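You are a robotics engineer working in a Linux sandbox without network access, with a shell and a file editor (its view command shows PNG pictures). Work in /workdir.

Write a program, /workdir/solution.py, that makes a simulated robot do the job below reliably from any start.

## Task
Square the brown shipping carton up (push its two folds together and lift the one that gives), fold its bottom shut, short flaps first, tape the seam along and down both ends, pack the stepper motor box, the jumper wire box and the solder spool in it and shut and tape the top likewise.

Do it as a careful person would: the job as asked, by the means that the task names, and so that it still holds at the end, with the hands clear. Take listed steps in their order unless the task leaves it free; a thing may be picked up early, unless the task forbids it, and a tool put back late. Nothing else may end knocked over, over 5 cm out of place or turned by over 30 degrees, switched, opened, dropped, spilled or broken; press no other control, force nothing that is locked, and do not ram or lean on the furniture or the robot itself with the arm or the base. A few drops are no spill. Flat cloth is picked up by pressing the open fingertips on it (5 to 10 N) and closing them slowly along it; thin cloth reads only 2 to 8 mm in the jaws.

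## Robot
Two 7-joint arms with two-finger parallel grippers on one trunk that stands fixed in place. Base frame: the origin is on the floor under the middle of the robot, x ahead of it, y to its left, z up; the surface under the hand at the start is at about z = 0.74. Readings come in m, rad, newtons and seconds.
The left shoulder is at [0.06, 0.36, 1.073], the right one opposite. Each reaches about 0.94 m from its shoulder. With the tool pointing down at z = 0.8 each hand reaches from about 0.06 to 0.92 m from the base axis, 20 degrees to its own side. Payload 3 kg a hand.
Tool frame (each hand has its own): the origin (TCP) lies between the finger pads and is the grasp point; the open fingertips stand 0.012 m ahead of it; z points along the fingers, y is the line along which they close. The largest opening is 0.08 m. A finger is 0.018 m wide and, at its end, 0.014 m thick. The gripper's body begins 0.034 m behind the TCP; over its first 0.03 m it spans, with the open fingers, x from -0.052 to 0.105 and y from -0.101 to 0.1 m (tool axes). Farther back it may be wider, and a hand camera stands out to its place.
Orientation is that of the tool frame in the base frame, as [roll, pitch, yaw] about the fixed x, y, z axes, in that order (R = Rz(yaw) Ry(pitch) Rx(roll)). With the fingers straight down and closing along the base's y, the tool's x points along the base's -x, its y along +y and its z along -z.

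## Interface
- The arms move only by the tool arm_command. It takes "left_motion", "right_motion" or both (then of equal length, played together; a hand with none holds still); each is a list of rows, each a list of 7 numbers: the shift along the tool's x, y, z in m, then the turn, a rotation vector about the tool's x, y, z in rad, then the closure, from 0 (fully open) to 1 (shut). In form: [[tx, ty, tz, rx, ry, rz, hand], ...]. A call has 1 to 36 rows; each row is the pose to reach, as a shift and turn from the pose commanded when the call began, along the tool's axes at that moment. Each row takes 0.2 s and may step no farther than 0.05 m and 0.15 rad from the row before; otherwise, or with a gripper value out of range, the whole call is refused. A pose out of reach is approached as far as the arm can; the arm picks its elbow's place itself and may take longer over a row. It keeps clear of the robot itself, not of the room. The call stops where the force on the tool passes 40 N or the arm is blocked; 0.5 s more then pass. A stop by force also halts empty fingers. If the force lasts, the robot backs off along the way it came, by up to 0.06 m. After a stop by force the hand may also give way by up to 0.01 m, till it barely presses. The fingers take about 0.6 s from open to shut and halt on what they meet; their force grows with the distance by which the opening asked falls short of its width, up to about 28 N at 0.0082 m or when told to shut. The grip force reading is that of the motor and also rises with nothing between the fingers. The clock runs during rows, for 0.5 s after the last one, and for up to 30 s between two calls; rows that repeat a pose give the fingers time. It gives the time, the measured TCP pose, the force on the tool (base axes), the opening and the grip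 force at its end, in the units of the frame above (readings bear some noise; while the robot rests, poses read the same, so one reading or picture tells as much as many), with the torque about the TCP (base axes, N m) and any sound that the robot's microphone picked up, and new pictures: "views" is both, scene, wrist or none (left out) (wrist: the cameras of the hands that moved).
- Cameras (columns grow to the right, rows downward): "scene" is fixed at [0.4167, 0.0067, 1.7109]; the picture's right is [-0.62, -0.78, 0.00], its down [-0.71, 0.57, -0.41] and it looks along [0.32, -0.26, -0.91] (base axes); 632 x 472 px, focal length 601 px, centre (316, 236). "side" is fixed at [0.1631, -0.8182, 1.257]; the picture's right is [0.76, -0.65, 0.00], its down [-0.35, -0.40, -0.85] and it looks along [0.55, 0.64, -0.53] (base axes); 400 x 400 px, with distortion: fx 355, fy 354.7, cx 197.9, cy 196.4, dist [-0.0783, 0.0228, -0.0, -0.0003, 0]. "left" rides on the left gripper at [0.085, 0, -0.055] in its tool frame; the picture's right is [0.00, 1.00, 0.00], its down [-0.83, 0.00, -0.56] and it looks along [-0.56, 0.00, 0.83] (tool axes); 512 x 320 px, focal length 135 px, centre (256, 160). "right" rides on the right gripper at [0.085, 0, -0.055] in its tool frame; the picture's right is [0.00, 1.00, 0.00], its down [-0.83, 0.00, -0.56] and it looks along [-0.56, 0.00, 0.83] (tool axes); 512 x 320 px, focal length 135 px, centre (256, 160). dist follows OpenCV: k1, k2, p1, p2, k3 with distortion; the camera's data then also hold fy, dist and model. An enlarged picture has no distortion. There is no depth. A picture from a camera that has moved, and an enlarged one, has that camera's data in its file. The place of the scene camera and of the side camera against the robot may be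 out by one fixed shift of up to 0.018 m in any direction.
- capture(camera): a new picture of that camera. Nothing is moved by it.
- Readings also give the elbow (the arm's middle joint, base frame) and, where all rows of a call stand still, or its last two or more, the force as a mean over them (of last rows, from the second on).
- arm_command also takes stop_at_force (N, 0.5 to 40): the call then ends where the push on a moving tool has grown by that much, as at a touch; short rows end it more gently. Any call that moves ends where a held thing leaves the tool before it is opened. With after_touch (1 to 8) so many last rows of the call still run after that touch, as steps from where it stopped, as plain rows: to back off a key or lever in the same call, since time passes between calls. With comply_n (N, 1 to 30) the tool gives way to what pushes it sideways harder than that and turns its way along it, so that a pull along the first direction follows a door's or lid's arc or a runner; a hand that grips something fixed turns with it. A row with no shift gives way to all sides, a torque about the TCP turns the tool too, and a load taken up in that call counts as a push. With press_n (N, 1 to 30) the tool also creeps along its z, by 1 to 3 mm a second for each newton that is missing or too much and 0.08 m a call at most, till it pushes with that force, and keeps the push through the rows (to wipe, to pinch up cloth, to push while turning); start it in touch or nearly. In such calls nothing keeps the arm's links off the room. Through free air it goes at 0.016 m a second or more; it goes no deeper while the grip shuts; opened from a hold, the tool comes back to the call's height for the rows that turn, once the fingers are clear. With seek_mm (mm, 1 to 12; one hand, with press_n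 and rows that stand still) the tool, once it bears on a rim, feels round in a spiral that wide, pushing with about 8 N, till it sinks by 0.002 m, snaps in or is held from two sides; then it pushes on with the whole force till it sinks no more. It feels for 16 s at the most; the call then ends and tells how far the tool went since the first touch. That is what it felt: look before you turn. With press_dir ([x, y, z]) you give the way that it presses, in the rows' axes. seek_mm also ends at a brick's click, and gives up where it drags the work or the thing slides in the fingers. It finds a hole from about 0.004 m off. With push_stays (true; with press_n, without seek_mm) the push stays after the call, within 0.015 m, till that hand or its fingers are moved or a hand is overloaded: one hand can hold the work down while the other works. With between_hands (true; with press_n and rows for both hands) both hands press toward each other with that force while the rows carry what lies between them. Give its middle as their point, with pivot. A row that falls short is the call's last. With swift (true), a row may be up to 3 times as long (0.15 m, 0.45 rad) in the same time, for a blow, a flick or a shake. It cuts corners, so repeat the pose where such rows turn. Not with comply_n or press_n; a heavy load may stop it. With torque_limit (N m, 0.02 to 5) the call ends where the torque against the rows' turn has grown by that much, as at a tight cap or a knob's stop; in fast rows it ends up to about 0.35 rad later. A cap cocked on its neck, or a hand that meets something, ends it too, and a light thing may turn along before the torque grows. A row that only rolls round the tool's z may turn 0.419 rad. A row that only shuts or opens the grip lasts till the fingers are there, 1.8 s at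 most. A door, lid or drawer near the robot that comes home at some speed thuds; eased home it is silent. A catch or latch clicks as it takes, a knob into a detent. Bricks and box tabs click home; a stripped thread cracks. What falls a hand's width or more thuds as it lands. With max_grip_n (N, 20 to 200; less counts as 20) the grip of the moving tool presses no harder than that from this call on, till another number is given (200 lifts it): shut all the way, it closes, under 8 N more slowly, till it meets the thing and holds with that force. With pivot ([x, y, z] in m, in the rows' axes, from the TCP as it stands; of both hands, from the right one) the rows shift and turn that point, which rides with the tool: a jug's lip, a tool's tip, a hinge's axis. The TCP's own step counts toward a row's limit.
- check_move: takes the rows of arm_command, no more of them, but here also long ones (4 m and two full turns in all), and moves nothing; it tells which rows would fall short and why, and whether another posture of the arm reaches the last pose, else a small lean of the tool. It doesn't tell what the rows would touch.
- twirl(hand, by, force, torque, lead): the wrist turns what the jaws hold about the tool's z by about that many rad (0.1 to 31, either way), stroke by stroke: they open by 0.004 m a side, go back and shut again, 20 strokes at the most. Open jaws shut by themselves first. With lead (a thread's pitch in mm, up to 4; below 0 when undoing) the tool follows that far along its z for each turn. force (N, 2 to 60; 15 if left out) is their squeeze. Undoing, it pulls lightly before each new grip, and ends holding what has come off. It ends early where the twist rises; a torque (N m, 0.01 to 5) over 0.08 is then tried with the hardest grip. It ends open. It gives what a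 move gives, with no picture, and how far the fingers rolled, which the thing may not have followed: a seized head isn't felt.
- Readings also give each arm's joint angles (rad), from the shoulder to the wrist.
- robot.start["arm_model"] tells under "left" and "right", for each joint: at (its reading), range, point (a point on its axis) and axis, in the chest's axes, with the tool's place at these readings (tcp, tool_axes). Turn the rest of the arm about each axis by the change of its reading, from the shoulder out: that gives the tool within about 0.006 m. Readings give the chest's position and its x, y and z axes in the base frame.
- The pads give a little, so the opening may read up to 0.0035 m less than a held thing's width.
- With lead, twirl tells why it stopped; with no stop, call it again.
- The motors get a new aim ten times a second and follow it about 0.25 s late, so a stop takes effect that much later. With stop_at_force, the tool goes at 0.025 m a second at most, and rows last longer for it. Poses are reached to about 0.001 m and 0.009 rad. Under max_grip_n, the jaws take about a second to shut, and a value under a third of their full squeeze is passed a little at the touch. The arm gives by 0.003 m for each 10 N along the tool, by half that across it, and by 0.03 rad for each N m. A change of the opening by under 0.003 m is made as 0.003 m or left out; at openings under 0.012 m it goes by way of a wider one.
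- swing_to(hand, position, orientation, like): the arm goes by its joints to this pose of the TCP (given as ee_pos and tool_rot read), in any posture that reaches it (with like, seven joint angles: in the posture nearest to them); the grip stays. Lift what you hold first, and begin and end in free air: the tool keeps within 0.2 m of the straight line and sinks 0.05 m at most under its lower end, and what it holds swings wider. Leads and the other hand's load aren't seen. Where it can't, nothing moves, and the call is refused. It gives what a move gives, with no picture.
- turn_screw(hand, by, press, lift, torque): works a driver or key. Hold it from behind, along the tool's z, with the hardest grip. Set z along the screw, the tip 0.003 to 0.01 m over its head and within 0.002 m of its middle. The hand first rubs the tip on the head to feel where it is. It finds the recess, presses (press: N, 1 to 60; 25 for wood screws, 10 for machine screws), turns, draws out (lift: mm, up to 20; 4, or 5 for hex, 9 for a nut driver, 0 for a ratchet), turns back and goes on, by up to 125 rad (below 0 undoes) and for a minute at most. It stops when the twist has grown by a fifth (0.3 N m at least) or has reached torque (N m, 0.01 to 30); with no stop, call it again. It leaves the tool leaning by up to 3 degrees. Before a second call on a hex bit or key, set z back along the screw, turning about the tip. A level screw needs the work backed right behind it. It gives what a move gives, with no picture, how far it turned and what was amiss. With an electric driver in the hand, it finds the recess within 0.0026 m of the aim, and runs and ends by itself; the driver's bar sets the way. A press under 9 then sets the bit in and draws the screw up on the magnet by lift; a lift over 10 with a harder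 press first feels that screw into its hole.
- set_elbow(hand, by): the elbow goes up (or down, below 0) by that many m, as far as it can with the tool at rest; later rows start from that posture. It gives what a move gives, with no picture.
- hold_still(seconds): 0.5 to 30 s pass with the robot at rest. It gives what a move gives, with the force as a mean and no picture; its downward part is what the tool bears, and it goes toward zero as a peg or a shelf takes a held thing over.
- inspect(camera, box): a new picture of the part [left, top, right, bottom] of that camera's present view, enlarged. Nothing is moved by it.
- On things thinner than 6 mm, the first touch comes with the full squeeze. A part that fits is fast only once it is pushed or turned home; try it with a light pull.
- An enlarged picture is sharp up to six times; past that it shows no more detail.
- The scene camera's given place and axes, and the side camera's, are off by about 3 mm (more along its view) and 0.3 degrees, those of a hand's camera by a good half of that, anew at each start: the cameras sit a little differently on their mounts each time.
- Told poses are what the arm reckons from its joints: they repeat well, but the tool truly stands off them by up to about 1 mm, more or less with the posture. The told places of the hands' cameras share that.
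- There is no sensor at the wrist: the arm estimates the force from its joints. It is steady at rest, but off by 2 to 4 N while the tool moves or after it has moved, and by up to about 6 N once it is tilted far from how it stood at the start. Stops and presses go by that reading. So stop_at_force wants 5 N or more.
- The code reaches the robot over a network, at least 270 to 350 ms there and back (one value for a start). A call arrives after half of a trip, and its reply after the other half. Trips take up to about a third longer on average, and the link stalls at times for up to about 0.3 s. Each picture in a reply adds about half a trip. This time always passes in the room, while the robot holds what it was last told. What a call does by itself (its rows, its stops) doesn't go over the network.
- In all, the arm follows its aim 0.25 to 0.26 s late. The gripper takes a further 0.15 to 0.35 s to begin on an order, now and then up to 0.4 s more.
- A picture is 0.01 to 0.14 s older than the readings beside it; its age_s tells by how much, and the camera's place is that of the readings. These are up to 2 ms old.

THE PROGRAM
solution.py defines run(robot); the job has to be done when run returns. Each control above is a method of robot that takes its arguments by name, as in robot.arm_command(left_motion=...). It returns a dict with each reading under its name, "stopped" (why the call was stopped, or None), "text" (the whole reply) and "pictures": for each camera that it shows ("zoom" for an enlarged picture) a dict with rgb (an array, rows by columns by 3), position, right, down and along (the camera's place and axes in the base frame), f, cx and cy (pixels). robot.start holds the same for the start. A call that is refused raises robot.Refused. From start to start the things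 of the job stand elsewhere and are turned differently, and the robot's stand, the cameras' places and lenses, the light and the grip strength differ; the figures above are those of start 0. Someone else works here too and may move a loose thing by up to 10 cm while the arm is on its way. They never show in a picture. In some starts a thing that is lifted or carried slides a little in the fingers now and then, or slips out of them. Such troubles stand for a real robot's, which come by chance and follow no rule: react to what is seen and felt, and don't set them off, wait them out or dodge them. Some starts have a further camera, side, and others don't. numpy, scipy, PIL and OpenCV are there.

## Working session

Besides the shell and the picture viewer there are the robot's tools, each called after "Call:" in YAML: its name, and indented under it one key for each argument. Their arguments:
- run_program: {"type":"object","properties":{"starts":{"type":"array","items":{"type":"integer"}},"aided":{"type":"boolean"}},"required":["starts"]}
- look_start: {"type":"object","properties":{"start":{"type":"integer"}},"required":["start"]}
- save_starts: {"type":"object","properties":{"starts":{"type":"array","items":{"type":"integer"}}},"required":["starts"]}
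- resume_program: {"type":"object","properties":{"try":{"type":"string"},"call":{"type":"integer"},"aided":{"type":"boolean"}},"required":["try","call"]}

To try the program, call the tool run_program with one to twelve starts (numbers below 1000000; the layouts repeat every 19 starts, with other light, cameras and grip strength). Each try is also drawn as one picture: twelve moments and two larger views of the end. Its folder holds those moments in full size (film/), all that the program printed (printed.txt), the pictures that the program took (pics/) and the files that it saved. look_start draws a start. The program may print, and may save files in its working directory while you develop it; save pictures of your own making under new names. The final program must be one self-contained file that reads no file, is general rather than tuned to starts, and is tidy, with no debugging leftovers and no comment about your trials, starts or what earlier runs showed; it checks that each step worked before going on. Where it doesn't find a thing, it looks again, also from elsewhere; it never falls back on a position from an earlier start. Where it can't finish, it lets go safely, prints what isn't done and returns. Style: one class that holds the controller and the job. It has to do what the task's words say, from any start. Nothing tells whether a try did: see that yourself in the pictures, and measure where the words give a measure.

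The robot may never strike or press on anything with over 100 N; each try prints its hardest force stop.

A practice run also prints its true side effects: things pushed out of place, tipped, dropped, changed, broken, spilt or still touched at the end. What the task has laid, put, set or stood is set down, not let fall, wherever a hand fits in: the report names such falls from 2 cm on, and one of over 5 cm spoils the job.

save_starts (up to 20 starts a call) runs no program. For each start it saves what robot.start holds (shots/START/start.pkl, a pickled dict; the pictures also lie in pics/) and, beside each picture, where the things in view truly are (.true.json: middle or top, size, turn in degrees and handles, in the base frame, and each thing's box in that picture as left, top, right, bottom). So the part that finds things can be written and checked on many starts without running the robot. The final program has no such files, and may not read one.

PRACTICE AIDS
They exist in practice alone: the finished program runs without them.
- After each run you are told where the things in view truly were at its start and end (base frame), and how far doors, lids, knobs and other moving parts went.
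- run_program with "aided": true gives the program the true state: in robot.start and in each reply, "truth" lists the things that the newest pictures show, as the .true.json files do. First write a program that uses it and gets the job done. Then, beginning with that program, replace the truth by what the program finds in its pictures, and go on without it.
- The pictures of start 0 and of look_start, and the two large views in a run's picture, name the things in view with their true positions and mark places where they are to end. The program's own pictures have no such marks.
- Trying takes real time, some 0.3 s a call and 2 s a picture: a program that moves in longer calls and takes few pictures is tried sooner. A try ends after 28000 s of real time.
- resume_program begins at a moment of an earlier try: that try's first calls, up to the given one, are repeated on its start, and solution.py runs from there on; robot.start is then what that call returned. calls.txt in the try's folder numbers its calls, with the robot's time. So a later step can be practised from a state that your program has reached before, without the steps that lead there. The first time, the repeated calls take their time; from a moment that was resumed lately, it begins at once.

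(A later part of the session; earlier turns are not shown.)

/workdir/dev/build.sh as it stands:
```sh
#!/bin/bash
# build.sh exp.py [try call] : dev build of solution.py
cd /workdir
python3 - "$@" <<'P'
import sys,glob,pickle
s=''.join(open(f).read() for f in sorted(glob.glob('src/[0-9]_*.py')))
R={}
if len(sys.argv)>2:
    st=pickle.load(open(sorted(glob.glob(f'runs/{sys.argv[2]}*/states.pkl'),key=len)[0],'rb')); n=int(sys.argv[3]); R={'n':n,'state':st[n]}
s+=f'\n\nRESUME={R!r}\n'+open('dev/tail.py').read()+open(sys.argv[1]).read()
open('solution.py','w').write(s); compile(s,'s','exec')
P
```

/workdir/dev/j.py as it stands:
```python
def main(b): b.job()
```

```bash
cd /workdir; cat dev/tail.py; echo ------; cat tmp/p5.py; echo -----; cat tmp/s3.py
```

```text
# ======================= development harness =======================
import sys, re, pickle, traceback
np.set_printoptions(precision=4, suppress=True, linewidth=200)
LOG = open('log.txt', 'w')
def log(*a): print(*a, file=LOG, flush=True)
A = np.array
class Dev(CartonPacker):
    def __init__(s, robot):
        s.T = {}; s.stage_no = 0; s.n = RESUME.get('n', 0); s.states = {}; s.pend = None
        super().__init__(robot)
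        s.__dict__.update(pickle.loads(RESUME['state']) if RESUME else {})
        if RESUME and 'gun_home' not in pickle.loads(RESUME['state']): s.gun = None
        s.note(robot.start)
        for c in s.cameras.values(): c.setdefault('shift', np.zeros(3))
    def note(s, o):
        for t in o.get('truth', []) or []: s.T[t['name'].replace('brown shipping carton', 'c')] = dict(t, n=s.n)
    def save(s):
        s.states[s.n] = pickle.dumps({k: v for k, v in s.__dict__.items() if k not in ('robot', 'reading', 'T', 'n', 'states', 'pend', 'views', 'sought', 'vlog') and not callable(v)})
        if s.pend:
            tag, hs, o = s.pend; s.pend = None
            extra = [re.sub(r'out of reach, approached as far as the arm can: row \d+', 'out of reach', l)[:140] for l in o['text'].split('\n') if l and not l.startswith(('time_s', 'left_', 'right_', 'chest', 'left joints', 'right joints', 'stops so far'))]
            out = f"#{s.n} t{o['time_s']:.0f} {tag}"
            for h in hs:
                e = np.round((s.pose(h)[0] - s.aim[h][0]) * 1000).astype(int); q = A(o[h + '_joint angles'])
                lo, hi = A(s.robot.start.get('arm_model', LIM)[h]['range']).T if False else LIM
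                m = np.minimum(q - lo, hi - q)
                out += f" |{h[0]} e{e.tolist()} F{np.round(o[h + '_force']).astype(int).tolist()}" + (f" gap{o[h + '_finger_gap'] * 1000:.1f}" if o[h + '_grasp_force'] > 5 else '') + (f" LIM q{np.round(q, 2).tolist()}" if m.min() < .15 else '')
            log(out.replace(', ', ','), *extra)
    def call(s, control, **k):
        s.save(); s.n += 1
        if s.n == RESUME.get('n', 0) + 760: raise SystemError('call cap')
        try: o = super().call(control, **k)
        except Exception as e:
            log('#', s.n, 'REFUSED', control, str(e)[:300]); raise
        if o.get('pictures'): s.note(o); Dev.lastpic = list(o['pictures'].values())[0]['rgb']
        if control in ('arm_command', 'swing_to'):
            tag = [f.name for f in traceback.extract_stack() if f.name not in ('call', 'move', 'move_both', 'move_hand', 'carry', 'swing', 'grip', '<listcomp>', '<lambda>')][-1]
            s.pend = (tag[:12], [h for h in SIDES if h + '_motion' in k or k.get('hand') == h], o)
        return o
    def finish(s):
        s.save(); pickle.dump(s.states, open('states.pkl', 'wb'))
    def peek(s, *cams, tag=''):
        n0 = s.n + 1
        for c in cams or ('scene',): s.call('capture', camera=c)
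        new = {k: t for k, t in s.T.items() if t['n'] >= n0}
        log('   PEEK', s.n, tag, ' '.join(''.join(w[0] for w in k.split()[1:]) + ':%.0f' % t['now'] for k, t in sorted(new.items()) if 'now' in t),
            *[f"{k[:8]}:{t.get('centre', t.get('top'))} y{t.get('yaw')}" + (f" t{t['tilt']}" if t.get('tilt') else '') for k, t in new.items() if k == 'c inside' or ('I' in tag and k in SIZES) or ('G' in tag and 'tape' in k)])
        return new
    def true_flat(s):
        new = s.peek('scene')
        if 'c back wall' not in new: new.update(s.peek('right', 'left'))
        a = A(new['c back wall']['pivot']); u = unit(np.cross(A(new['c back wall']['axis']) * [1, 1, 0], Z)); a[2] = TABLE
        log('   flat', a + .185 * u, np.degrees(np.arctan2(u[1], u[0])))
        return a + 0.185 * u, np.degrees(np.arctan2(u[1], u[0]))
    def true_box(s, near, tag=''):
        t = s.peek('scene', tag=tag)['c inside']
        return A([*t['top'][:2], TABLE]), near + wrap(t['yaw'] - near, 180)
    def true_side(s):
        new = s.peek('scene'); t = new['c inside']; a = wrap(t['yaw'] + 90, 180)
        c = A([*t['top'][:2], TABLE]) + rot(Z, a) @ A([.045, -.0765 * cos(180 - s.T['c back wall']['now']), 0])
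        log('   side', c, a); return c, a
    def zoom(s, cam, p, size):
        if cam in SIDES or not hasattr(s, 'cam_' + cam):
            c = s.call('capture', camera=cam)['pictures'][cam]; setattr(s, 'cam_' + cam, dict(c, rgb=np.zeros(c['rgb'].shape[:2] + (0,))))
        c = getattr(s, 'cam_' + cam)
        d = A(p) - c['position']; z = d @ c['along']; u = c['cx'] + c['f'] * (d @ c['right']) / z; v = c['cy'] + c['f'] * (d @ c['down']) / z; r = c['f'] * size / z / 2
        H, W = c['rgb'].shape[:2]
        return s.call('inspect', camera=cam, box=[int(max(0, u - r)), int(max(0, v - r)), int(min(W, u + r)), int(min(H, v + r))])
    def tr(s, model, found):
        """truth against a fit"""
        T = {k: t for k, t in s.T.items() if t['n'] >= s.n - 2}; fn = getattr(model, 'func', model).__name__
        try:
            if fn == 'resting_gun':
                w = T['red tape gun']; name = GUN; per = 360; d = A(w['centre']) - w['handles'][0]; yaw = w['yaw']
                if found[3] == 180: yaw = np.degrees(np.arctan2(d[1], d[0])) + 10.9
                t = (*(w['handles'][0] + rot(Z, yaw) @ rot(Y, -found[4]) @ rot(X, found[3]) @ A([.125, .029, 0]))[:2], yaw); extra = f" tilt{w['tilt']} dz{d[2] * 1e3:.0f}" if w['tilt'] or found[3] else ''
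            elif fn == 'placed':
                name = [k for k, v in [*LOOKS.items(), *HUES.items()] if v is model.args[0]][0]
                if name == FLAT:
                    w = T['c back wall']; a = A(w['pivot']); u = unit(np.cross(A(w['axis']) * [1, 1, 0], Z)); t = (*(a + .185 * u)[:2], np.degrees(np.arctan2(u[1], u[0]))); per = 180
                elif name == ON_END: return name
                else: w = T[name]; t = (*w['centre'][:2], w['yaw'] - 90); per = 1 if name == SPOOL else 360
                extra = f" tilt{w['tilt']}" if w.get('tilt') else ''
            else:
                name = fn[:8]; per = 180; extra = ' T ' + ' '.join(''.join(w[0] for w in k.split()[1:]) + ':%.0f' % t['now'] for k, t in sorted(T.items()) if 'now' in t and (k == 'c back wall' or abs(t['now']) > 1.5 and 'flap' in k and abs(t['now'] - 90) > .7))
                ws = [t for k, t in T.items() if 'wall' in k]; b = T['c back wall']; c = T['c']
                t = (*((A(b['centre']) + c['centre']) / 2)[:2], c['yaw'])
            return f"{name[:8]} err({(found[0] - t[0]) * 1e3:.0f},{(found[1] - t[1]) * 1e3:.0f},{wrap(found[2] - t[2], per):.1f}){extra}"
        except KeyError:
            if fn == 'resting_gun': return GUN
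            if fn != 'placed' and 'c inside' in T:
                w = T['c inside']; return f"{name} err~({(found[0] - w['top'][0]) * 1e3:.0f},{(found[1] - w['top'][1]) * 1e3:.0f},{wrap(found[2] - w['yaw'], 180):.1f}){extra}"
            return name[:8] + (extra if fn != 'placed' else '')
    def measure(s, model, guess, steps, cameras, screens=()):
        f, q = super().measure(model, guess, steps, cameras, screens)
        who = traceback.extract_stack()[-2].name
        log(f"   m{s.n} {who[:4]} {''.join(c[0] for c in cameras)} q{q * 100:.0f} ({f[0]:.3f},{f[1]:.3f},{','.join('%.0f' % v for v in f[2:])}) d{np.hypot(*(f[:2] - np.atleast_2d(guess)[0][:2])) * 1e3:.0f}", s.tr(model, f))
        if os.environ.get('DRAW', '1'):
            ims = []
            for v in s.views:
                im = np.ascontiguousarray(v['rgb'][..., ::-1]); im[v['free'] == 0] //= 2
                for _, parts in model(*f): cv2.drawContours(im, cv2.findContours(silhouette(v, parts), cv2.RETR_LIST, cv2.CHAIN_APPROX_NONE)[0], -1, (0, 255, 255), 1)
                ims.append(cv2.resize(im, (400, 250)))
            if ims: cv2.imwrite(f'm{s.n:03d}.jpg', np.hstack(ims))
        return f, q
    def search(s, model, rest, steps, camera, *a):
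        f, q = super().search(model, rest, steps, camera, *a)
        log(f"   s{s.n} {camera} q{q * 100:.0f}", '' if f is None else f"({f[0]:.3f},{f[1]:.3f},{','.join('%.0f' % v for v in f[2:])}) " + s.tr(model, f)); return f, q
    def job(s, last=99):
        if not s.cameras: s.go_home(); s.learn_cameras()
        st = s.stages()
        for i in range(s.stage_no, min(last, len(st))):
            s.stage_no = i; s.save(); log(f'== {i} {st[i][0]} @{s.n} t{s.reading["time_s"]:.0f}'); s.see_through(st[i][1])
        s.stage_no = i + 1; s.go_home(); log('== DONE', s.n)
import os, builtins
def print(*a, **k):
    if k: return builtins.print(*a, **k)
    log('!!', *a)
LIM = A([[-2.86, -1.73, -2.86, 0.1, -2.86, -0.58, -3.65], [2.86, 1.73, 2.86, 3.04, 2.86, 3.12, 2.08]])
def run(robot):
    b = Dev(robot)
    try: main(b)
    except Exception:
        log(traceback.format_exc()[-500:]); b.peek('scene', 'left', 'right', tag='IG')
    finally: b.finish()
_cg = CartonPacker.carry_gun
def _cg2(s, path):
    try: _cg(s, path)
    finally:
        if s.reading.get('pictures', {}).get('right') is not None or True:
            p = getattr(s, 'lastpic', None)
            if p is not None:
                g = p[..., 1]; r, c = g.shape; log('   gunsit', np.median(g[:r // 2, c * 2 // 5:c * 3 // 5]), round(g.mean() / 3))
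Dev.carry_gun = _cg2
------
"""pure planning test"""
import sys,time,glob,os; sys.path.insert(0,'/workdir/dev'); sys.path.insert(0,'/workdir/tmp')
os.environ['OMP_NUM_THREADS']='1'
import warnings; warnings.simplefilter('ignore')
from p1 import layout
exec(''.join(open(f).read() for f in sorted(glob.glob('/workdir/src/[0-9]_*.py'))))
class B(CartonPacker):
    def __init__(s): s.o=''; s.n=0; s.aim={h:(HOME[h],down(0)) for h in SIDES}
    def confirm(s,*a): pass
    def move(s,*a,**k): pass
    def slide_item(s,name,point,shift,hand,*a): s.o+=f' >{hand[0]}{name[:2]}{np.round((s.items[name][0]+shift)[:2]*100).astype(int)}'; s.n+=1
    def shift_item(s,m,g,sp,boxes): s.o+=f' {m[:2]}{np.round(sp[0][:2]*100).astype(int)}{sp[1]}/{g[1]}'; s.n+=1
def random_layout(rng):
    while True:
        base=layout(int(rng.integers(19))); flat=(base[1][0]+np.r_[rng.normal(0,.03,2),0],base[1][1]+rng.normal(0,15)); it={}; boxes=[(*flat,(.37,.25,.013))]
        for n in STACK:
            for _ in range(100):
                p=layout(int(rng.integers(19)))[0][list(STACK)[rng.integers(3)]][0]+np.r_[rng.normal(0,.02,2),0]; y=rng.uniform(-180,180)
                if p[1]<.21 and min(distance(outline(n,p,y),x).min() for x in boxes)>.025 and (p[0]<.85 or p[1]>.05): it[n]=p,y; boxes.append((p,y,SIZES[n])); break
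        if len(it)==3: return it,flat,None
layout0=cache(layout); layout=lambda s:(dict(layout0(s)[0]),*layout0(s)[1:])
def jolt(b,n,rng,boxes):
    for _ in range(200):
        p=b.items[n][0]+rot(Z,rng.uniform(0,360))@X*rng.uniform(.05,.1); o=outline(n,p,b.items[n][1])
        if min(distance(o,x).min() for x in b.things_besides(n)+boxes)>.01 and (p[0]<.84 or p[1]>.12) and p[1]<.26 and np.hypot(p[0]-.06,p[1]-.36)<.89:
            b.items[n]=p,b.items[n][1]; b.o+=f' MOVED{n[:2]}{np.round(p[:2]*100).astype(int)}{b.items[n][1]:.0f}'; return
def one(arg):
    s,seed=arg; rng=np.random.default_rng([seed,s])
    it,flat,T=layout(s) if s<19 else random_layout(rng); t0=time.time(); b=B(); b.items=it; b.o=f'{s:2d}.{seed}'; b.carton=STATION,22
    if s>18: b.o+=''.join(f' {n[:2]}({p[0]:.2f},{p[1]:.2f},{y:.0f})' for n,(p,y) in it.items())+':'
    pa=flat_path(*flat); pa+=flat_path(*pa[-1]); b.flat_lane=[(*p,(.37,.25,.013)) for p in pa]
    if seed%2: jolt(b,list(STACK)[rng.integers(3)],rng,b.flat_lane[:1])
    try:
      for k in range(9):
        if not b.in_the_way(): break
        b.make_way(b.in_the_way,b.flat_lane[:1],True)
      else: raise RuntimeError('aside')
      b.o+=' ||'; moved=rng.integers(3) if seed and seed%2==0 else -1
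      for i,n in enumerate(STACK):
        if i==moved: jolt(b,n,rng,[(STATION,22,(.23,.16,.1))])
        for k in range(7):
            if b.packing_grasp(n): break
            b.make_way(lambda: [] if b.packing_grasp(n) else [n],OPEN_CARTON,False)
        else: raise RuntimeError(n[:2])
        del b.items[n]
    except RuntimeError as e: b.o+=' FAIL '+str(e)
    return b.o+f' t{time.time()-t0:.0f}',b.n
if __name__=='__main__':
    import multiprocessing as mp
    R=list(mp.Pool(2).imap(one,eval(sys.argv[1])))
    for o,n in R:
        if 'FAIL' in o or n>5 or len(sys.argv)>2: print(o[:230])
    print('fails',sum('FAIL' in o for o,n in R),'of',len(R),'mean steps',np.mean([n for o,n in R]),'slides',sum(o.count('>') for o,n in R))
-----
import sys,glob,json; sys.path.insert(0,'/workdir/dev'); sys.path.insert(0,'/workdir/tmp')
exec(''.join(open(f).read() for f in sorted(glob.glob('/workdir/src/[0-9]_*.py'))))
from p1 import layout
L={}
for d in glob.glob('/workdir/shots/*'):
    for f in glob.glob(d+'/pics/*.true.json'):
        j=json.load(open(f)); j=j if isinstance(j,list) else j.get('things',j.get('truth'))
        for t in j:
            if t['name']=='leaflet': L[int(d.split('/')[-1])%19]=t
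print({k:(L[k]['centre'][:2],L[k]['yaw']) for k in sorted(L)}); print(L[1]["size"])
class B(CartonPacker):
    def __init__(s): pass
    def shift_item(s,*a): pass
    def slide_item(s,name,shift,*pose):
        point=s.items[name][0]+Z*SIZES[name][2]; boxes=s.things_besides(name)+s.flat_lane[:1]; out=[]
        for (hand,side),yaw,lean in product(SIDES.items(),range(-195,61,15),(-30,-15,0,20,35,45)):
            axes=down(yaw*side,lean); tcps=point+Z*TIP+[0*Z,shift,axes@Z*-.09]
            room,slack=ease(hand,tcps,yaw*side,lean,boxes,.1,True).min(),arm_in(hand,tcps,axes)[0].min()
            balls=tcps[0]+HAND[6:,:3]@axes.T if 0 else tcps[0]+HAND[HAND[:,2]<-.03,:3]@axes.T; r=HAND[HAND[:,2]<-.03,3]
            t=L.get(s.s); c=9
            if t:
                q=(balls-t['centre'])@rot(Z,t['yaw']+90); dx=-(q[:,0]-q[:,2]/2)*.894; dy=np.maximum(abs(q[:,1])-.18,0); c=(np.hypot(np.maximum(dx,0),dy)+np.minimum(dx,0)*(dy==0)-r).min()
            out.append((room+min(slack,.06)/3-abs(lean)/1e4+side*.003,hand[0],yaw*side,lean,room,slack,c))
        seen=set(); print(s.s,name[:2],point[:2].round(2),pose)
        for o in sorted(out)[::-1]:
            if (o[1],o[3]) not in seen and len(seen)<4: seen.add((o[1],o[3])); print('     %.4f %s %d %d room%.3f slack%.3f leaf%.3f'%o)
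for k in (1,2,3,8,13,16):
    it,flat,T=layout(k); b=B(); b.s=k; b.items=it; b.carton=STATION,22
    pa=flat_path(*flat); pa+=flat_path(*pa[-1]); b.flat_lane=[(*p,(.37,.25,.013)) for p in pa]
    while b.in_the_way(): b.make_way(b.in_the_way,b.flat_lane[:1],True)
```

```bash
cd /workdir; sed -i 's/def slide_item(s,name,point,shift,hand,\*a)/def slide_item(s,name,shift,hand,*a)/' tmp/p5.py tmp/p6.py; grep -n "slide_item" tmp/p6.py; time python3 tmp/p5.py "[(s,0) for s in range(19)]" all; nproc
```

```text
9:    def slide_item(s,name,shift,hand,*a): s.o+=f' >{hand[0]}{name[:2]}{np.round((s.items[name][0]+shift)[:2]*100).astype(int)}{a}'; s.n+=1
 0.0 ju[78 20]-180/25 so[68 21]-15/25 st[74  7]-135/25 || t3
 1.0 ju[78 20]-180/25 so[68 21]-15/25 >lst[71 -5] st[74  7]-135/25 || t16
 2.0 ju[78 20]-180/25 so[68 21]-15/25 >lst[77  3] st[74  7]-135/25 || t15
 3.0 >lju[76 19] ju[78 20]-180/0 so[68 21]-15/25 st[74  7]-135/25 || t13
 4.0 ju[78 20]-180/25 so[68 21]-15/25 st[74  7]-135/25 || t3
 5.0 ju[78 20]-180/25 so[68 21]-15/25 st[74  7]-135/25 || t3
 6.0 ju[78 21]-195/25 >lst[56  9] >lst[59  9] so[68 21]-15/25 st[76  8]-30/0 || t17
 7.0 st[73 10]-165/25 || t1
 8.0 so[82 21]-195/15 >lju[70  8] st[77  9]-15/0 >lju[65  4] ju[72 21]-45/25 || t13
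 9.0 >lju[71 16] ju[78 20]-180/25 so[68 21]-15/25 st[74  7]-135/25 || t24
10.0 ju[78 20]-180/25 so[68 21]-15/25 st[74  7]-135/25 || t3
11.0 ju[72 21]-165/25 so[81 21]-195/25 st[76  8]-30/0 || t4
12.0 ju[78 20]-180/25 so[68 21]-15/25 st[74  7]-135/25 || t3
13.0 >lju[80 18] ju[78 20]-180/0 st[74  7]-135/25 || t4
14.0 ju[78 20]-180/25 so[68 21]-15/25 st[74  7]-135/25 || t3
15.0 ju[78 20]-180/25 so[73 13]30/15 st[75  4]-135/25 || t2
16.0 so[69 21]-165/25 ju[80 21]-195/25 >lst[84 10] st[74  7]-135/25 || t31
17.0 ju[78 20]-180/25 so[68 21]-15/25 st[74  7]-135/25 || t4
18.0 ju[78 20]-180/25 so[68 21]-15/25 st[74  7]-135/25 || t3
fails 0 of 19 mean steps 3.3684210526315788 slides 10
2
real	1m34.469s
user	2m44.539s
sys	0m0.166s
```

```bash
cd /workdir; ls runs | tail -30
```

```text
083_start56
084_start31
084_start32
084_start33
084_start34
084_start42
084_start48
084_start49
084_start51
084_start54
084_start56
085_start33
086_start33
087_start33
088_start33
089_start33
089_start34
089_start35
089_start58
089_start59
089_start60
089_start65
089_start66
089_start70
089_start73
093_start58
094_start58
095_start58
096_start58
097_start58
```

```bash
cd /workdir; cp -r src tmp/src_098; dev/build.sh dev/j.py
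```

```text
(no output)
```

Call:
run_program:
  starts: [73,33,77,78,79,82,84,85,89,92]
  aided: true

```text
start 73: the program ran to its end; ended at 874 s after 522 calls; force stops 0; side effects: none; picture: runs/098_start73/film.png
truly, at the start (base frame, m): brown shipping carton middle [0.681, -0.16, 0.742], turned -80.0 degrees; stepper motor box middle [0.925, 0.18, 0.764], turned 6.0 degrees; brown shipping carton inside top [0.637, -0.168, 0.818], turned -80.0 degrees; jumper wire box middle [0.548, 0.119, 0.755], turned -176.0 degrees; solder spool middle [0.813, 0.147, 0.755], turned 143.0 degrees; brown shipping carton front bottom flap middle [0.594, -0.176, 0.742], turned to 0.0 degrees (shut 90.0, open 0.0); brown shipping carton left bottom flap middle [0.591, -0.141, 0.748], turned to 0.0 degrees (shut 90.0, open 0.0); brown shipping carton back bottom flap middle [0.62, -0.324, 0.751], turned to 0.0 degrees (shut 90.0, open 0.0); brown shipping carton left wall middle [0.675, -0.126, 0.748], turned to 2.0 degrees (shut 90.0, open 0.0); brown shipping carton right bottom flap middle [0.63, -0.357, 0.744], turned to -0.0 degrees (shut 90.0, open 0.0); brown shipping carton back wall middle [0.708, -0.308, 0.751], turned to 178.0 degrees (shut 90.0, open 0.0); brown shipping carton left top flap middle [0.758, -0.111, 0.748], turned to 0.0 degrees (shut 90.0, open 0.0); brown shipping carton front top flap middle [0.769, -0.145, 0.742], turned to 0.0 degrees (shut 90.0, open 0.0); brown shipping carton back top flap middle [0.795, -0.292, 0.751], turned to 0.0 degrees (shut 90.0, open 0.0); purple resistor block middle [0.712, 0.468, 0.765], turned -90.0 degrees; blue resistor block middle [0.782, 0.468, 0.765], turned -90.0 degrees
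truly, at the end (base frame, m): brown shipping carton middle [0.548, 0.032, 0.792], turned 23.0 degrees; stepper motor box middle [0.593, -0.062, 0.797], turned 113.0 degrees; brown shipping carton inside top [0.578, -0.039, 0.748], turned 23.0 degrees; jumper wire box middle [0.579, -0.029, 0.758], turned -157.0 degrees; solder spool middle [0.569, -0.006, 0.788], turned 104.0 degrees; brown shipping carton left top flap middle [0.512, -0.065, 0.836], turned to 94.0 degrees (shut 90.0, open 0.0); brown shipping carton front top flap middle [0.563, -0.004, 0.843], turned to 90.4 degrees (shut 90.0, open 0.0); brown shipping carton back top flap middle [0.599, -0.072, 0.843], turned to 90.4 degrees (shut 90.0, open 0.0); brown shipping carton left wall middle [0.478, -0.081, 0.792], turned to 87.4 degrees (shut 90.0, open 0.0); brown shipping carton back wall middle [0.614, -0.108, 0.792], turned to 92.6 degrees (shut 90.0, open 0.0); brown shipping carton right top flap middle [0.65, -0.011, 0.835], turned to 96.6 degrees (shut 90.0, open 0.0); brown shipping carton left bottom flap middle [0.512, -0.065, 0.745], turned to 89.7 degrees (shut 90.0, open 0.0); brown shipping carton front bottom flap middle [0.563, -0.004, 0.742], turned to 90.0 degrees (shut 90.0, open 0.0); brown shipping carton right wall middle [0.684, 0.005, 0.792], turned to 87.4 degrees (shut 90.0, open 0.0)
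truly, parts that move: brown shipping carton front bottom flap turns from 90 (shut) to 0 (open) degrees: 0 at the start, 0 to 90.4 on the way, 90 at the end; brown shipping carton left bottom flap turns from 90 (shut) to 0 (open) degrees: 0 at the start, 0 to 150.3 on the way, 89.7 at the end; brown shipping carton back bottom flap turns from 90 (shut) to 0 (open) degrees: 0 at the start, 0 to 90.6 on the way, 90 at the end; brown shipping carton left wall turns from 90 (shut) to 0 (open) degrees: 2 at the start, 2 to 131.4 on the way, 87.4 at the end; brown shipping carton right bottom flap turns from 90 (shut) to 0 (open) degrees: -0 at the start, -0 to 167.5 on the way, 94.2 at the end; brown shipping carton back wall turns from 90 (shut) to 0 (open) degrees: 178 at the start, 48.6 to 178 on the way, 92.6 at the end; brown shipping carton left top flap turns from 90 (shut) to 0 (open) degrees: 0 at the start, 0 to 158 on the way, 94 at the end; brown shipping carton front top flap turns from 90 (shut) to 0 (open) degrees: 0 at the start, -110.3 to 90.4 on the way, 90.4 at the end

start 33: the program ran to its end; ended at 773 s after 454 calls; force stops 0; side effects: none; picture: runs/098_start33/film.png
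truly, at the start (base frame, m): stepper motor box middle [0.578, -0.057, 0.764], turned 132.0 degrees; brown shipping carton inside top [0.549, -0.263, 0.818], turned -138.0 degrees; jumper wire box middle [0.704, 0.034, 0.755], turned -46.0 degrees; solder spool middle [0.488, -0.085, 0.755], turned -142.0 degrees; brown shipping carton back wall middle [0.467, -0.396, 0.751], turned to 178.0 degrees (shut 90.0, open 0.0); brown shipping carton back top flap middle [0.526, -0.462, 0.751], turned to 0.0 degrees (shut 90.0, open 0.0); brown shipping carton back bottom flap middle [0.408, -0.329, 0.751], turned to 0.0 degrees (shut 90.0, open 0.0); brown shipping carton left wall middle [0.605, -0.273, 0.748], turned to 2.0 degrees (shut 90.0, open 0.0); brown shipping carton front top flap middle [0.638, -0.363, 0.742], turned to 0.0 degrees (shut 90.0, open 0.0); brown shipping carton left top flap middle [0.662, -0.336, 0.748], turned to 0.0 degrees (shut 90.0, open 0.0); brown shipping carton front bottom flap middle [0.52, -0.23, 0.742], turned to 0.0 degrees (shut 90.0, open 0.0); brown shipping carton right bottom flap middle [0.384, -0.355, 0.744], turned to -0.0 degrees (shut 90.0, open 0.0); brown shipping carton left bottom flap middle [0.549, -0.209, 0.748], turned to 0.0 degrees (shut 90.0, open 0.0); purple resistor block middle [0.612, 0.368, 0.765], turned -90.0 degrees; red tape gun middle [0.64, -0.638, 0.769], turned 27.0 degrees; blue resistor block middle [0.682, 0.368, 0.765], turned -90.0 degrees
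truly, at the end (base frame, m): brown shipping carton middle [0.55, 0.032, 0.792], turned 22.0 degrees; stepper motor box middle [0.592, -0.061, 0.797], turned 113.0 degrees; brown shipping carton inside top [0.578, -0.039, 0.748], turned 22.0 degrees; jumper wire box middle [0.579, -0.029, 0.758], turned 22.0 degrees; solder spool middle [0.57, -0.005, 0.788], turned -112.0 degrees; brown shipping carton front top flap middle [0.564, -0.003, 0.843], turned to 90.4 degrees (shut 90.0, open 0.0); brown shipping carton left top flap middle [0.512, -0.064, 0.837], turned to 93.1 degrees (shut 90.0, open 0.0); purple resistor block middle [0.612, 0.368, 0.765], turned -90.0 degrees; brown shipping carton back top flap middle [0.599, -0.072, 0.843], turned to 90.4 degrees (shut 90.0, open 0.0); brown shipping carton left wall middle [0.477, -0.079, 0.792], turned to 87.4 degrees (shut 90.0, open 0.0); transistor block middle [0.612, 0.42, 0.766], turned -90.0 degrees; brown shipping carton back wall middle [0.613, -0.108, 0.792], turned to 92.6 degrees (shut 90.0, open 0.0); blue resistor block middle [0.682, 0.368, 0.765], turned -90.0 degrees; brown shipping carton right top flap middle [0.65, -0.012, 0.835], turned to 96.3 degrees (shut 90.0, open 0.0); block holder middle [0.647, 0.42, 0.748], turned -90.0 degrees; capacitor block middle [0.682, 0.42, 0.766], turned -90.0 degrees
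truly, parts that move: brown shipping carton back wall turns from 90 (shut) to 0 (open) degrees: 178 at the start, 49.8 to 178 on the way, 92.6 at the end; brown shipping carton back top flap turns from 90 (shut) to 0 (open) degrees: 0 at the start, -109.8 to 90.5 on the way, 90.4 at the end; brown shipping carton back bottom flap turns from 90 (shut) to 0 (open) degrees: 0 at the start, 0 to 90.2 on the way, 90 at the end; brown shipping carton left wall turns from 90 (shut) to 0 (open) degrees: 2 at the start, 2 to 130.2 on the way, 87.4 at the end; brown shipping carton front top flap turns from 90 (shut) to 0 (open) degrees: 0 at the start, -110.3 to 90.4 on the way, 90.4 at the end; brown shipping carton left top flap turns from 90 (shut) to 0 (open) degrees: 0 at the start, 0 to 156.2 on the way, 93.1 at the end; brown shipping carton front bottom flap turns from 90 (shut) to 0 (open) degrees: 0 at the start, 0 to 90.4 on the way, 90 at the end; brown shipping carton right bottom flap turns from 90 (shut) to 0 (open) degrees: -0 at the start, -0 to 160.7 on the way, 92.7 at the end

start 77: the program ran to its end; ended at 998 s after 548 calls; force stops 0; side effects: none; picture: runs/098_start77/film.png
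truly, at the start (base frame, m): stepper motor box middle [0.751, -0.094, 0.764], turned 139.0 degrees; brown shipping carton inside top [0.529, -0.103, 0.818], turned 160.0 degrees; jumper wire box middle [0.696, 0.024, 0.755], turned 73.0 degrees; solder spool middle [0.505, 0.133, 0.755], turned -120.0 degrees; brown shipping carton left top flap middle [0.518, -0.237, 0.748], turned to 0.0 degrees (shut 90.0, open 0.0); brown shipping carton left wall middle [0.547, -0.157, 0.748], turned to 2.0 degrees (shut 90.0, open 0.0); brown shipping carton front top flap middle [0.484, -0.229, 0.742], turned to 0.0 degrees (shut 90.0, open 0.0); brown shipping carton back bottom flap middle [0.402, -0.011, 0.751], turned to 0.0 degrees (shut 90.0, open 0.0); leaflet middle [0.918, -0.207, 0.873], turned -91.0 degrees; brown shipping carton left bottom flap middle [0.575, -0.077, 0.748], turned to 0.0 degrees (shut 90.0, open 0.0); brown shipping carton right bottom flap middle [0.368, -0.003, 0.744], turned to -0.0 degrees (shut 90.0, open 0.0); purple resistor block middle [0.612, 0.468, 0.765], turned -90.0 degrees; brown shipping carton front bottom flap middle [0.543, -0.061, 0.742], turned to 0.0 degrees (shut 90.0, open 0.0); blue resistor block middle [0.682, 0.468, 0.765], turned -90.0 degrees; red tape gun middle [0.636, -0.584, 0.769], turned 12.0 degrees; transistor block middle [0.612, 0.52, 0.766], turned -90.0 degrees
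truly, at the end (base frame, m): brown shipping carton middle [0.551, 0.027, 0.792], turned 21.0 degrees; stepper motor box middle [0.594, -0.071, 0.797], turned -158.0 degrees; brown shipping carton inside top [0.579, -0.044, 0.748], turned 21.0 degrees; jumper wire box middle [0.58, -0.038, 0.759], turned -158.0 degrees; solder spool middle [0.571, -0.014, 0.789], turned -113.0 degrees; brown shipping carton left top flap middle [0.512, -0.069, 0.837], turned to 93.8 degrees (shut 90.0, open 0.0); brown shipping carton front top flap middle [0.565, -0.008, 0.843], turned to 90.4 degrees (shut 90.0, open 0.0); brown shipping carton back top flap middle [0.599, -0.078, 0.843], turned to 90.4 degrees (shut 90.0, open 0.0); brown shipping carton left wall middle [0.478, -0.084, 0.792], turned to 87.5 degrees (shut 90.0, open 0.0); brown shipping carton back wall middle [0.613, -0.113, 0.792], turned to 92.5 degrees (shut 90.0, open 0.0); purple resistor block middle [0.612, 0.468, 0.765], turned -90.0 degrees; brown shipping carton right top flap middle [0.651, -0.017, 0.835], turned to 96.2 degrees (shut 90.0, open 0.0); brown shipping carton left bottom flap middle [0.513, -0.069, 0.745], turned to 89.7 degrees (shut 90.0, open 0.0); brown shipping carton front bottom flap middle [0.565, -0.008, 0.742], turned to 90.0 degrees (shut 90.0, open 0.0); transistor block middle [0.612, 0.52, 0.766], turned -90.0 degrees; blue resistor block middle [0.682, 0.468, 0.765], turned -90.0 degrees
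truly, parts that move: brown shipping carton left top flap turns from 90 (shut) to 0 (open) degrees: 0 at the start, 0 to 157.5 on the way, 93.8 at the end; brown shipping carton left wall turns from 90 (shut) to 0 (open) degrees: 2 at the start, 2 to 131.5 on the way, 87.5 at the end; brown shipping carton front top flap turns from 90 (shut) to 0 (open) degrees: 0 at the start, -110.2 to 90.4 on the way, 90.4 at the end; brown shipping carton back bottom flap turns from 90 (shut) to 0 (open) degrees: 0 at the start, 0 to 90.5 on the way, 90 at the end; brown shipping carton left bottom flap turns from 90 (shut) to 0 (open) degrees: 0 at the start, 0 to 154.6 on the way, 89.7 at the end; brown shipping carton right bottom flap turns from 90 (shut) to 0 (open) degrees: -0 at the start, -0.1 to 161.8 on the way, 93.2 at the end; brown shipping carton front bottom flap turns from 90 (shut) to 0 (open) degrees: 0 at the start, 0 to 90.4 on the way, 90 at the end; brown shipping carton back top flap turns from 90 (shut) to 0 (open) degrees: 0 at the start, -110.1 to 90.5 on the way, 90.4 at the end

start 78: the program ran to its end; ended at 668 s after 375 calls; force stops 3, the hardest at 46 N; side effects: spares carton front bottom is still touched; spares gun is still touched; picture: runs/098_start78/film.png
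truly, at the start (base frame, m): brown shipping carton middle [0.562, -0.084, 0.742], turned -93.0 degrees; stepper motor box middle [0.848, -0.01, 0.764], turned 120.0 degrees; brown shipping carton inside top [0.518, -0.081, 0.818], turned -93.0 degrees; jumper wire box middle [0.636, 0.107, 0.755], turned 81.0 degrees; solder spool middle [0.813, 0.095, 0.755], turned 72.0 degrees; brown shipping carton back bottom flap middle [0.465, -0.228, 0.751], turned to 0.0 degrees (shut 90.0, open 0.0); brown shipping carton back wall middle [0.553, -0.233, 0.751], turned to 178.0 degrees (shut 90.0, open 0.0); brown shipping carton right bottom flap middle [0.467, -0.264, 0.744], turned to -0.0 degrees (shut 90.0, open 0.0); purple resistor block middle [0.712, 0.418, 0.765], turned -90.0 degrees; brown shipping carton back top flap middle [0.642, -0.238, 0.751], turned to 0.0 degrees (shut 90.0, open 0.0); brown shipping carton front bottom flap middle [0.473, -0.079, 0.742], turned to 0.0 degrees (shut 90.0, open 0.0); transistor block middle [0.712, 0.47, 0.766], turned -90.0 degrees; brown shipping carton left bottom flap middle [0.479, -0.044, 0.748], turned to 0.0 degrees (shut 90.0, open 0.0); blue resistor block middle [0.782, 0.418, 0.765], turned -90.0 degrees; brown shipping carton left wall middle [0.564, -0.049, 0.748], turned to 2.0 degrees (shut 90.0, open 0.0); brown shipping carton front top flap middle [0.651, -0.089, 0.742], turned to 0.0 degrees (shut 90.0, open 0.0)
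truly, at the end (base frame, m): brown shipping carton middle [0.54, 0.03, 0.866], turned -161.0 degrees; stepper motor box middle [0.744, 0.074, 0.764], turned 136.0 degrees; brown shipping carton inside top [0.564, -0.043, 0.911], turned -161.0 degrees; jumper wire box middle [0.779, 0.2, 0.755], turned -90.0 degrees; solder spool middle [0.682, 0.209, 0.755], turned -114.0 degrees; brown shipping carton right bottom flap middle [0.492, -0.069, 0.911], turned to 93.5 degrees (shut 90.0, open 0.0); brown shipping carton front bottom flap middle [0.552, -0.006, 0.917], turned to 90.5 degrees (shut 90.0, open 0.0); brown shipping carton right wall middle [0.455, -0.08, 0.866], turned to 87.4 degrees (shut 90.0, open 0.0); brown shipping carton back bottom flap middle [0.57, -0.082, 0.917], turned to 90.4 degrees (shut 90.0, open 0.0); brown shipping carton back wall middle [0.583, -0.118, 0.866], turned to 92.6 degrees (shut 90.0, open 0.0); brown shipping carton left bottom flap middle [0.631, -0.019, 0.909], turned to 96.0 degrees (shut 90.0, open 0.0); brown shipping carton right top flap middle [0.456, -0.079, 0.782], turned to 1.4 degrees (shut 90.0, open 0.0); brown shipping carton front top flap middle [0.54, 0.029, 0.778], turned to 1.4 degrees (shut 90.0, open 0.0); brown shipping carton left wall middle [0.667, -0.008, 0.866], turned to 87.4 degrees (shut 90.0, open 0.0); brown shipping carton back top flap middle [0.583, -0.118, 0.778], turned to 0.2 degrees (shut 90.0, open 0.0); brown shipping carton left top flap middle [0.666, -0.008, 0.782], turned to 1.2 degrees (shut 90.0, open 0.0)
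truly, parts that move: brown shipping carton back bottom flap turns from 90 (shut) to 0 (open) degrees: 0 at the start, 0 to 90.4 on the way, 90.4 at the end; brown shipping carton back wall turns from 90 (shut) to 0 (open) degrees: 178 at the start, 48.5 to 178 on the way, 92.6 at the end; brown shipping carton right bottom flap turns from 90 (shut) to 0 (open) degrees: -0 at the start, -0 to 156.3 on the way, 93.5 at the end; brown shipping carton back top flap turns from 90 (shut) to 0 (open) degrees: 0 at the start, -0.4 to 1.8 on the way, 0.2 at the end; brown shipping carton front bottom flap turns from 90 (shut) to 0 (open) degrees: 0 at the start, -0.1 to 90.5 on the way, 90.5 at the end; brown shipping carton left bottom flap turns from 90 (shut) to 0 (open) degrees: 0 at the start, 0 to 158.6 on the way, 96 at the end; brown shipping carton left wall turns from 90 (shut) to 0 (open) degrees: 2 at the start, 2 to 131.5 on the way, 87.4 at the end; brown shipping carton front top flap turns from 90 (shut) to 0 (open) degrees: 0 at the start, 0 to 1.7 on the way, 1.4 at the end

start 79: the program ran to its end; ended at 828 s after 471 calls; force stops 0; side effects: none; picture: runs/098_start79/film.png
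truly, at the start (base frame, m): brown shipping carton middle [0.566, -0.166, 0.742], turned -85.0 degrees; stepper motor box middle [0.548, 0.082, 0.764], turned -117.0 degrees; brown shipping carton inside top [0.521, -0.17, 0.818], turned -85.0 degrees; jumper wire box middle [0.809, 0.116, 0.755], turned 179.0 degrees; solder spool middle [0.716, -0.063, 0.755], turned 126.0 degrees; purple resistor block middle [0.612, 0.368, 0.765], turned -90.0 degrees; brown shipping carton back bottom flap middle [0.489, -0.323, 0.751], turned to 0.0 degrees (shut 90.0, open 0.0); blue resistor block middle [0.682, 0.368, 0.765], turned -90.0 degrees; brown shipping carton right bottom flap middle [0.496, -0.358, 0.744], turned to -0.0 degrees (shut 90.0, open 0.0); brown shipping carton back wall middle [0.578, -0.316, 0.751], turned to 178.0 degrees (shut 90.0, open 0.0); brown shipping carton right wall middle [0.581, -0.351, 0.744], turned to 2.0 degrees (shut 90.0, open 0.0); transistor block middle [0.612, 0.42, 0.766], turned -90.0 degrees; brown shipping carton front bottom flap middle [0.477, -0.174, 0.742], turned to 0.0 degrees (shut 90.0, open 0.0); brown shipping carton left bottom flap middle [0.478, -0.138, 0.748], turned to 0.0 degrees (shut 90.0, open 0.0); capacitor block middle [0.682, 0.42, 0.766], turned -90.0 degrees; block holder middle [0.647, 0.42, 0.748], turned -90.0 degrees
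truly, at the end (base frame, m): brown shipping carton middle [0.549, 0.031, 0.792], turned 22.0 degrees; stepper motor box middle [0.595, -0.063, 0.797], turned -158.0 degrees; brown shipping carton inside top [0.578, -0.041, 0.748], turned 22.0 degrees; jumper wire box middle [0.583, -0.03, 0.758], turned -159.0 degrees; solder spool middle [0.574, -0.006, 0.788], turned 59.0 degrees; brown shipping carton left top flap middle [0.512, -0.065, 0.838], turned to 91.3 degrees (shut 90.0, open 0.0); brown shipping carton front top flap middle [0.564, -0.005, 0.843], turned to 90.3 degrees (shut 90.0, open 0.0); purple resistor block middle [0.612, 0.368, 0.765], turned -90.0 degrees; brown shipping carton back top flap middle [0.598, -0.074, 0.843], turned to 90.4 degrees (shut 90.0, open 0.0); brown shipping carton left wall middle [0.477, -0.081, 0.792], turned to 87.5 degrees (shut 90.0, open 0.0); transistor block middle [0.612, 0.42, 0.766], turned -90.0 degrees; brown shipping carton back wall middle [0.612, -0.11, 0.792], turned to 92.5 degrees (shut 90.0, open 0.0); blue resistor block middle [0.682, 0.368, 0.765], turned -90.0 degrees; brown shipping carton right top flap middle [0.65, -0.014, 0.833], turned to 99.1 degrees (shut 90.0, open 0.0); block holder middle [0.647, 0.42, 0.748], turned -90.0 degrees; capacitor block middle [0.682, 0.42, 0.766], turned -90.0 degrees
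truly, parts that move: brown shipping carton back bottom flap turns from 90 (shut) to 0 (open) degrees: 0 at the start, 0 to 90.3 on the way, 90 at the end; brown shipping carton right bottom flap turns from 90 (shut) to 0 (open) degrees: -0 at the start, -0 to 146 on the way, 89.7 at the end; brown shipping carton back wall turns from 90 (shut) to 0 (open) degrees: 178 at the start, 49.6 to 178 on the way, 92.5 at the end; brown shipping carton right wall turns from 90 (shut) to 0 (open) degrees: 2 at the start, 2 to 130.4 on the way, 87.5 at the end; brown shipping carton front bottom flap turns from 90 (shut) to 0 (open) degrees: 0 at the start, 0 to 90.4 on the way, 90 at the end; brown shipping carton left bottom flap turns from 90 (shut) to 0 (open) degrees: 0 at the start, 0 to 170.5 on the way, 98.4 at the end; brown shipping carton back top flap turns from 90 (shut) to 0 (open) degrees: 0 at the start, -109.5 to 90.5 on the way, 90.4 at the end; brown shipping carton left wall turns from 90 (shut) to 0 (open) degrees: 2 at the start, 2 to 130.4 on the way, 87.5 at the end

start 82: the program ran to its end; ended at 821 s after 473 calls; force stops 1, the hardest at 40 N; side effects: none; picture: runs/098_start82/film.png
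truly, at the start (base frame, m): brown shipping carton middle [0.522, -0.162, 0.742], turned -131.0 degrees; stepper motor box middle [0.53, 0.087, 0.764], turned 152.0 degrees; brown shipping carton inside top [0.489, -0.133, 0.818], turned -131.0 degrees; jumper wire box middle [0.748, -0.119, 0.755], turned 67.0 degrees; solder spool middle [0.74, 0.112, 0.755], turned -98.0 degrees; brown shipping carton back top flap middle [0.49, -0.334, 0.751], turned to 0.0 degrees (shut 90.0, open 0.0); brown shipping carton back wall middle [0.423, -0.275, 0.751], turned to 178.0 degrees (shut 90.0, open 0.0); brown shipping carton front top flap middle [0.589, -0.221, 0.742], turned to 0.0 degrees (shut 90.0, open 0.0); brown shipping carton left top flap middle [0.609, -0.192, 0.748], turned to 0.0 degrees (shut 90.0, open 0.0); brown shipping carton left wall middle [0.545, -0.136, 0.748], turned to 2.0 degrees (shut 90.0, open 0.0); brown shipping carton back bottom flap middle [0.356, -0.216, 0.751], turned to 0.0 degrees (shut 90.0, open 0.0); brown shipping carton right bottom flap middle [0.336, -0.245, 0.744], turned to -0.0 degrees (shut 90.0, open 0.0); brown shipping carton front bottom flap middle [0.455, -0.104, 0.742], turned to 0.0 degrees (shut 90.0, open 0.0); brown shipping carton left bottom flap middle [0.481, -0.08, 0.748], turned to 0.0 degrees (shut 90.0, open 0.0); red tape gun middle [0.642, -0.498, 0.769], turned 10.0 degrees; purple resistor block middle [0.612, 0.418, 0.765], turned -90.0 degrees
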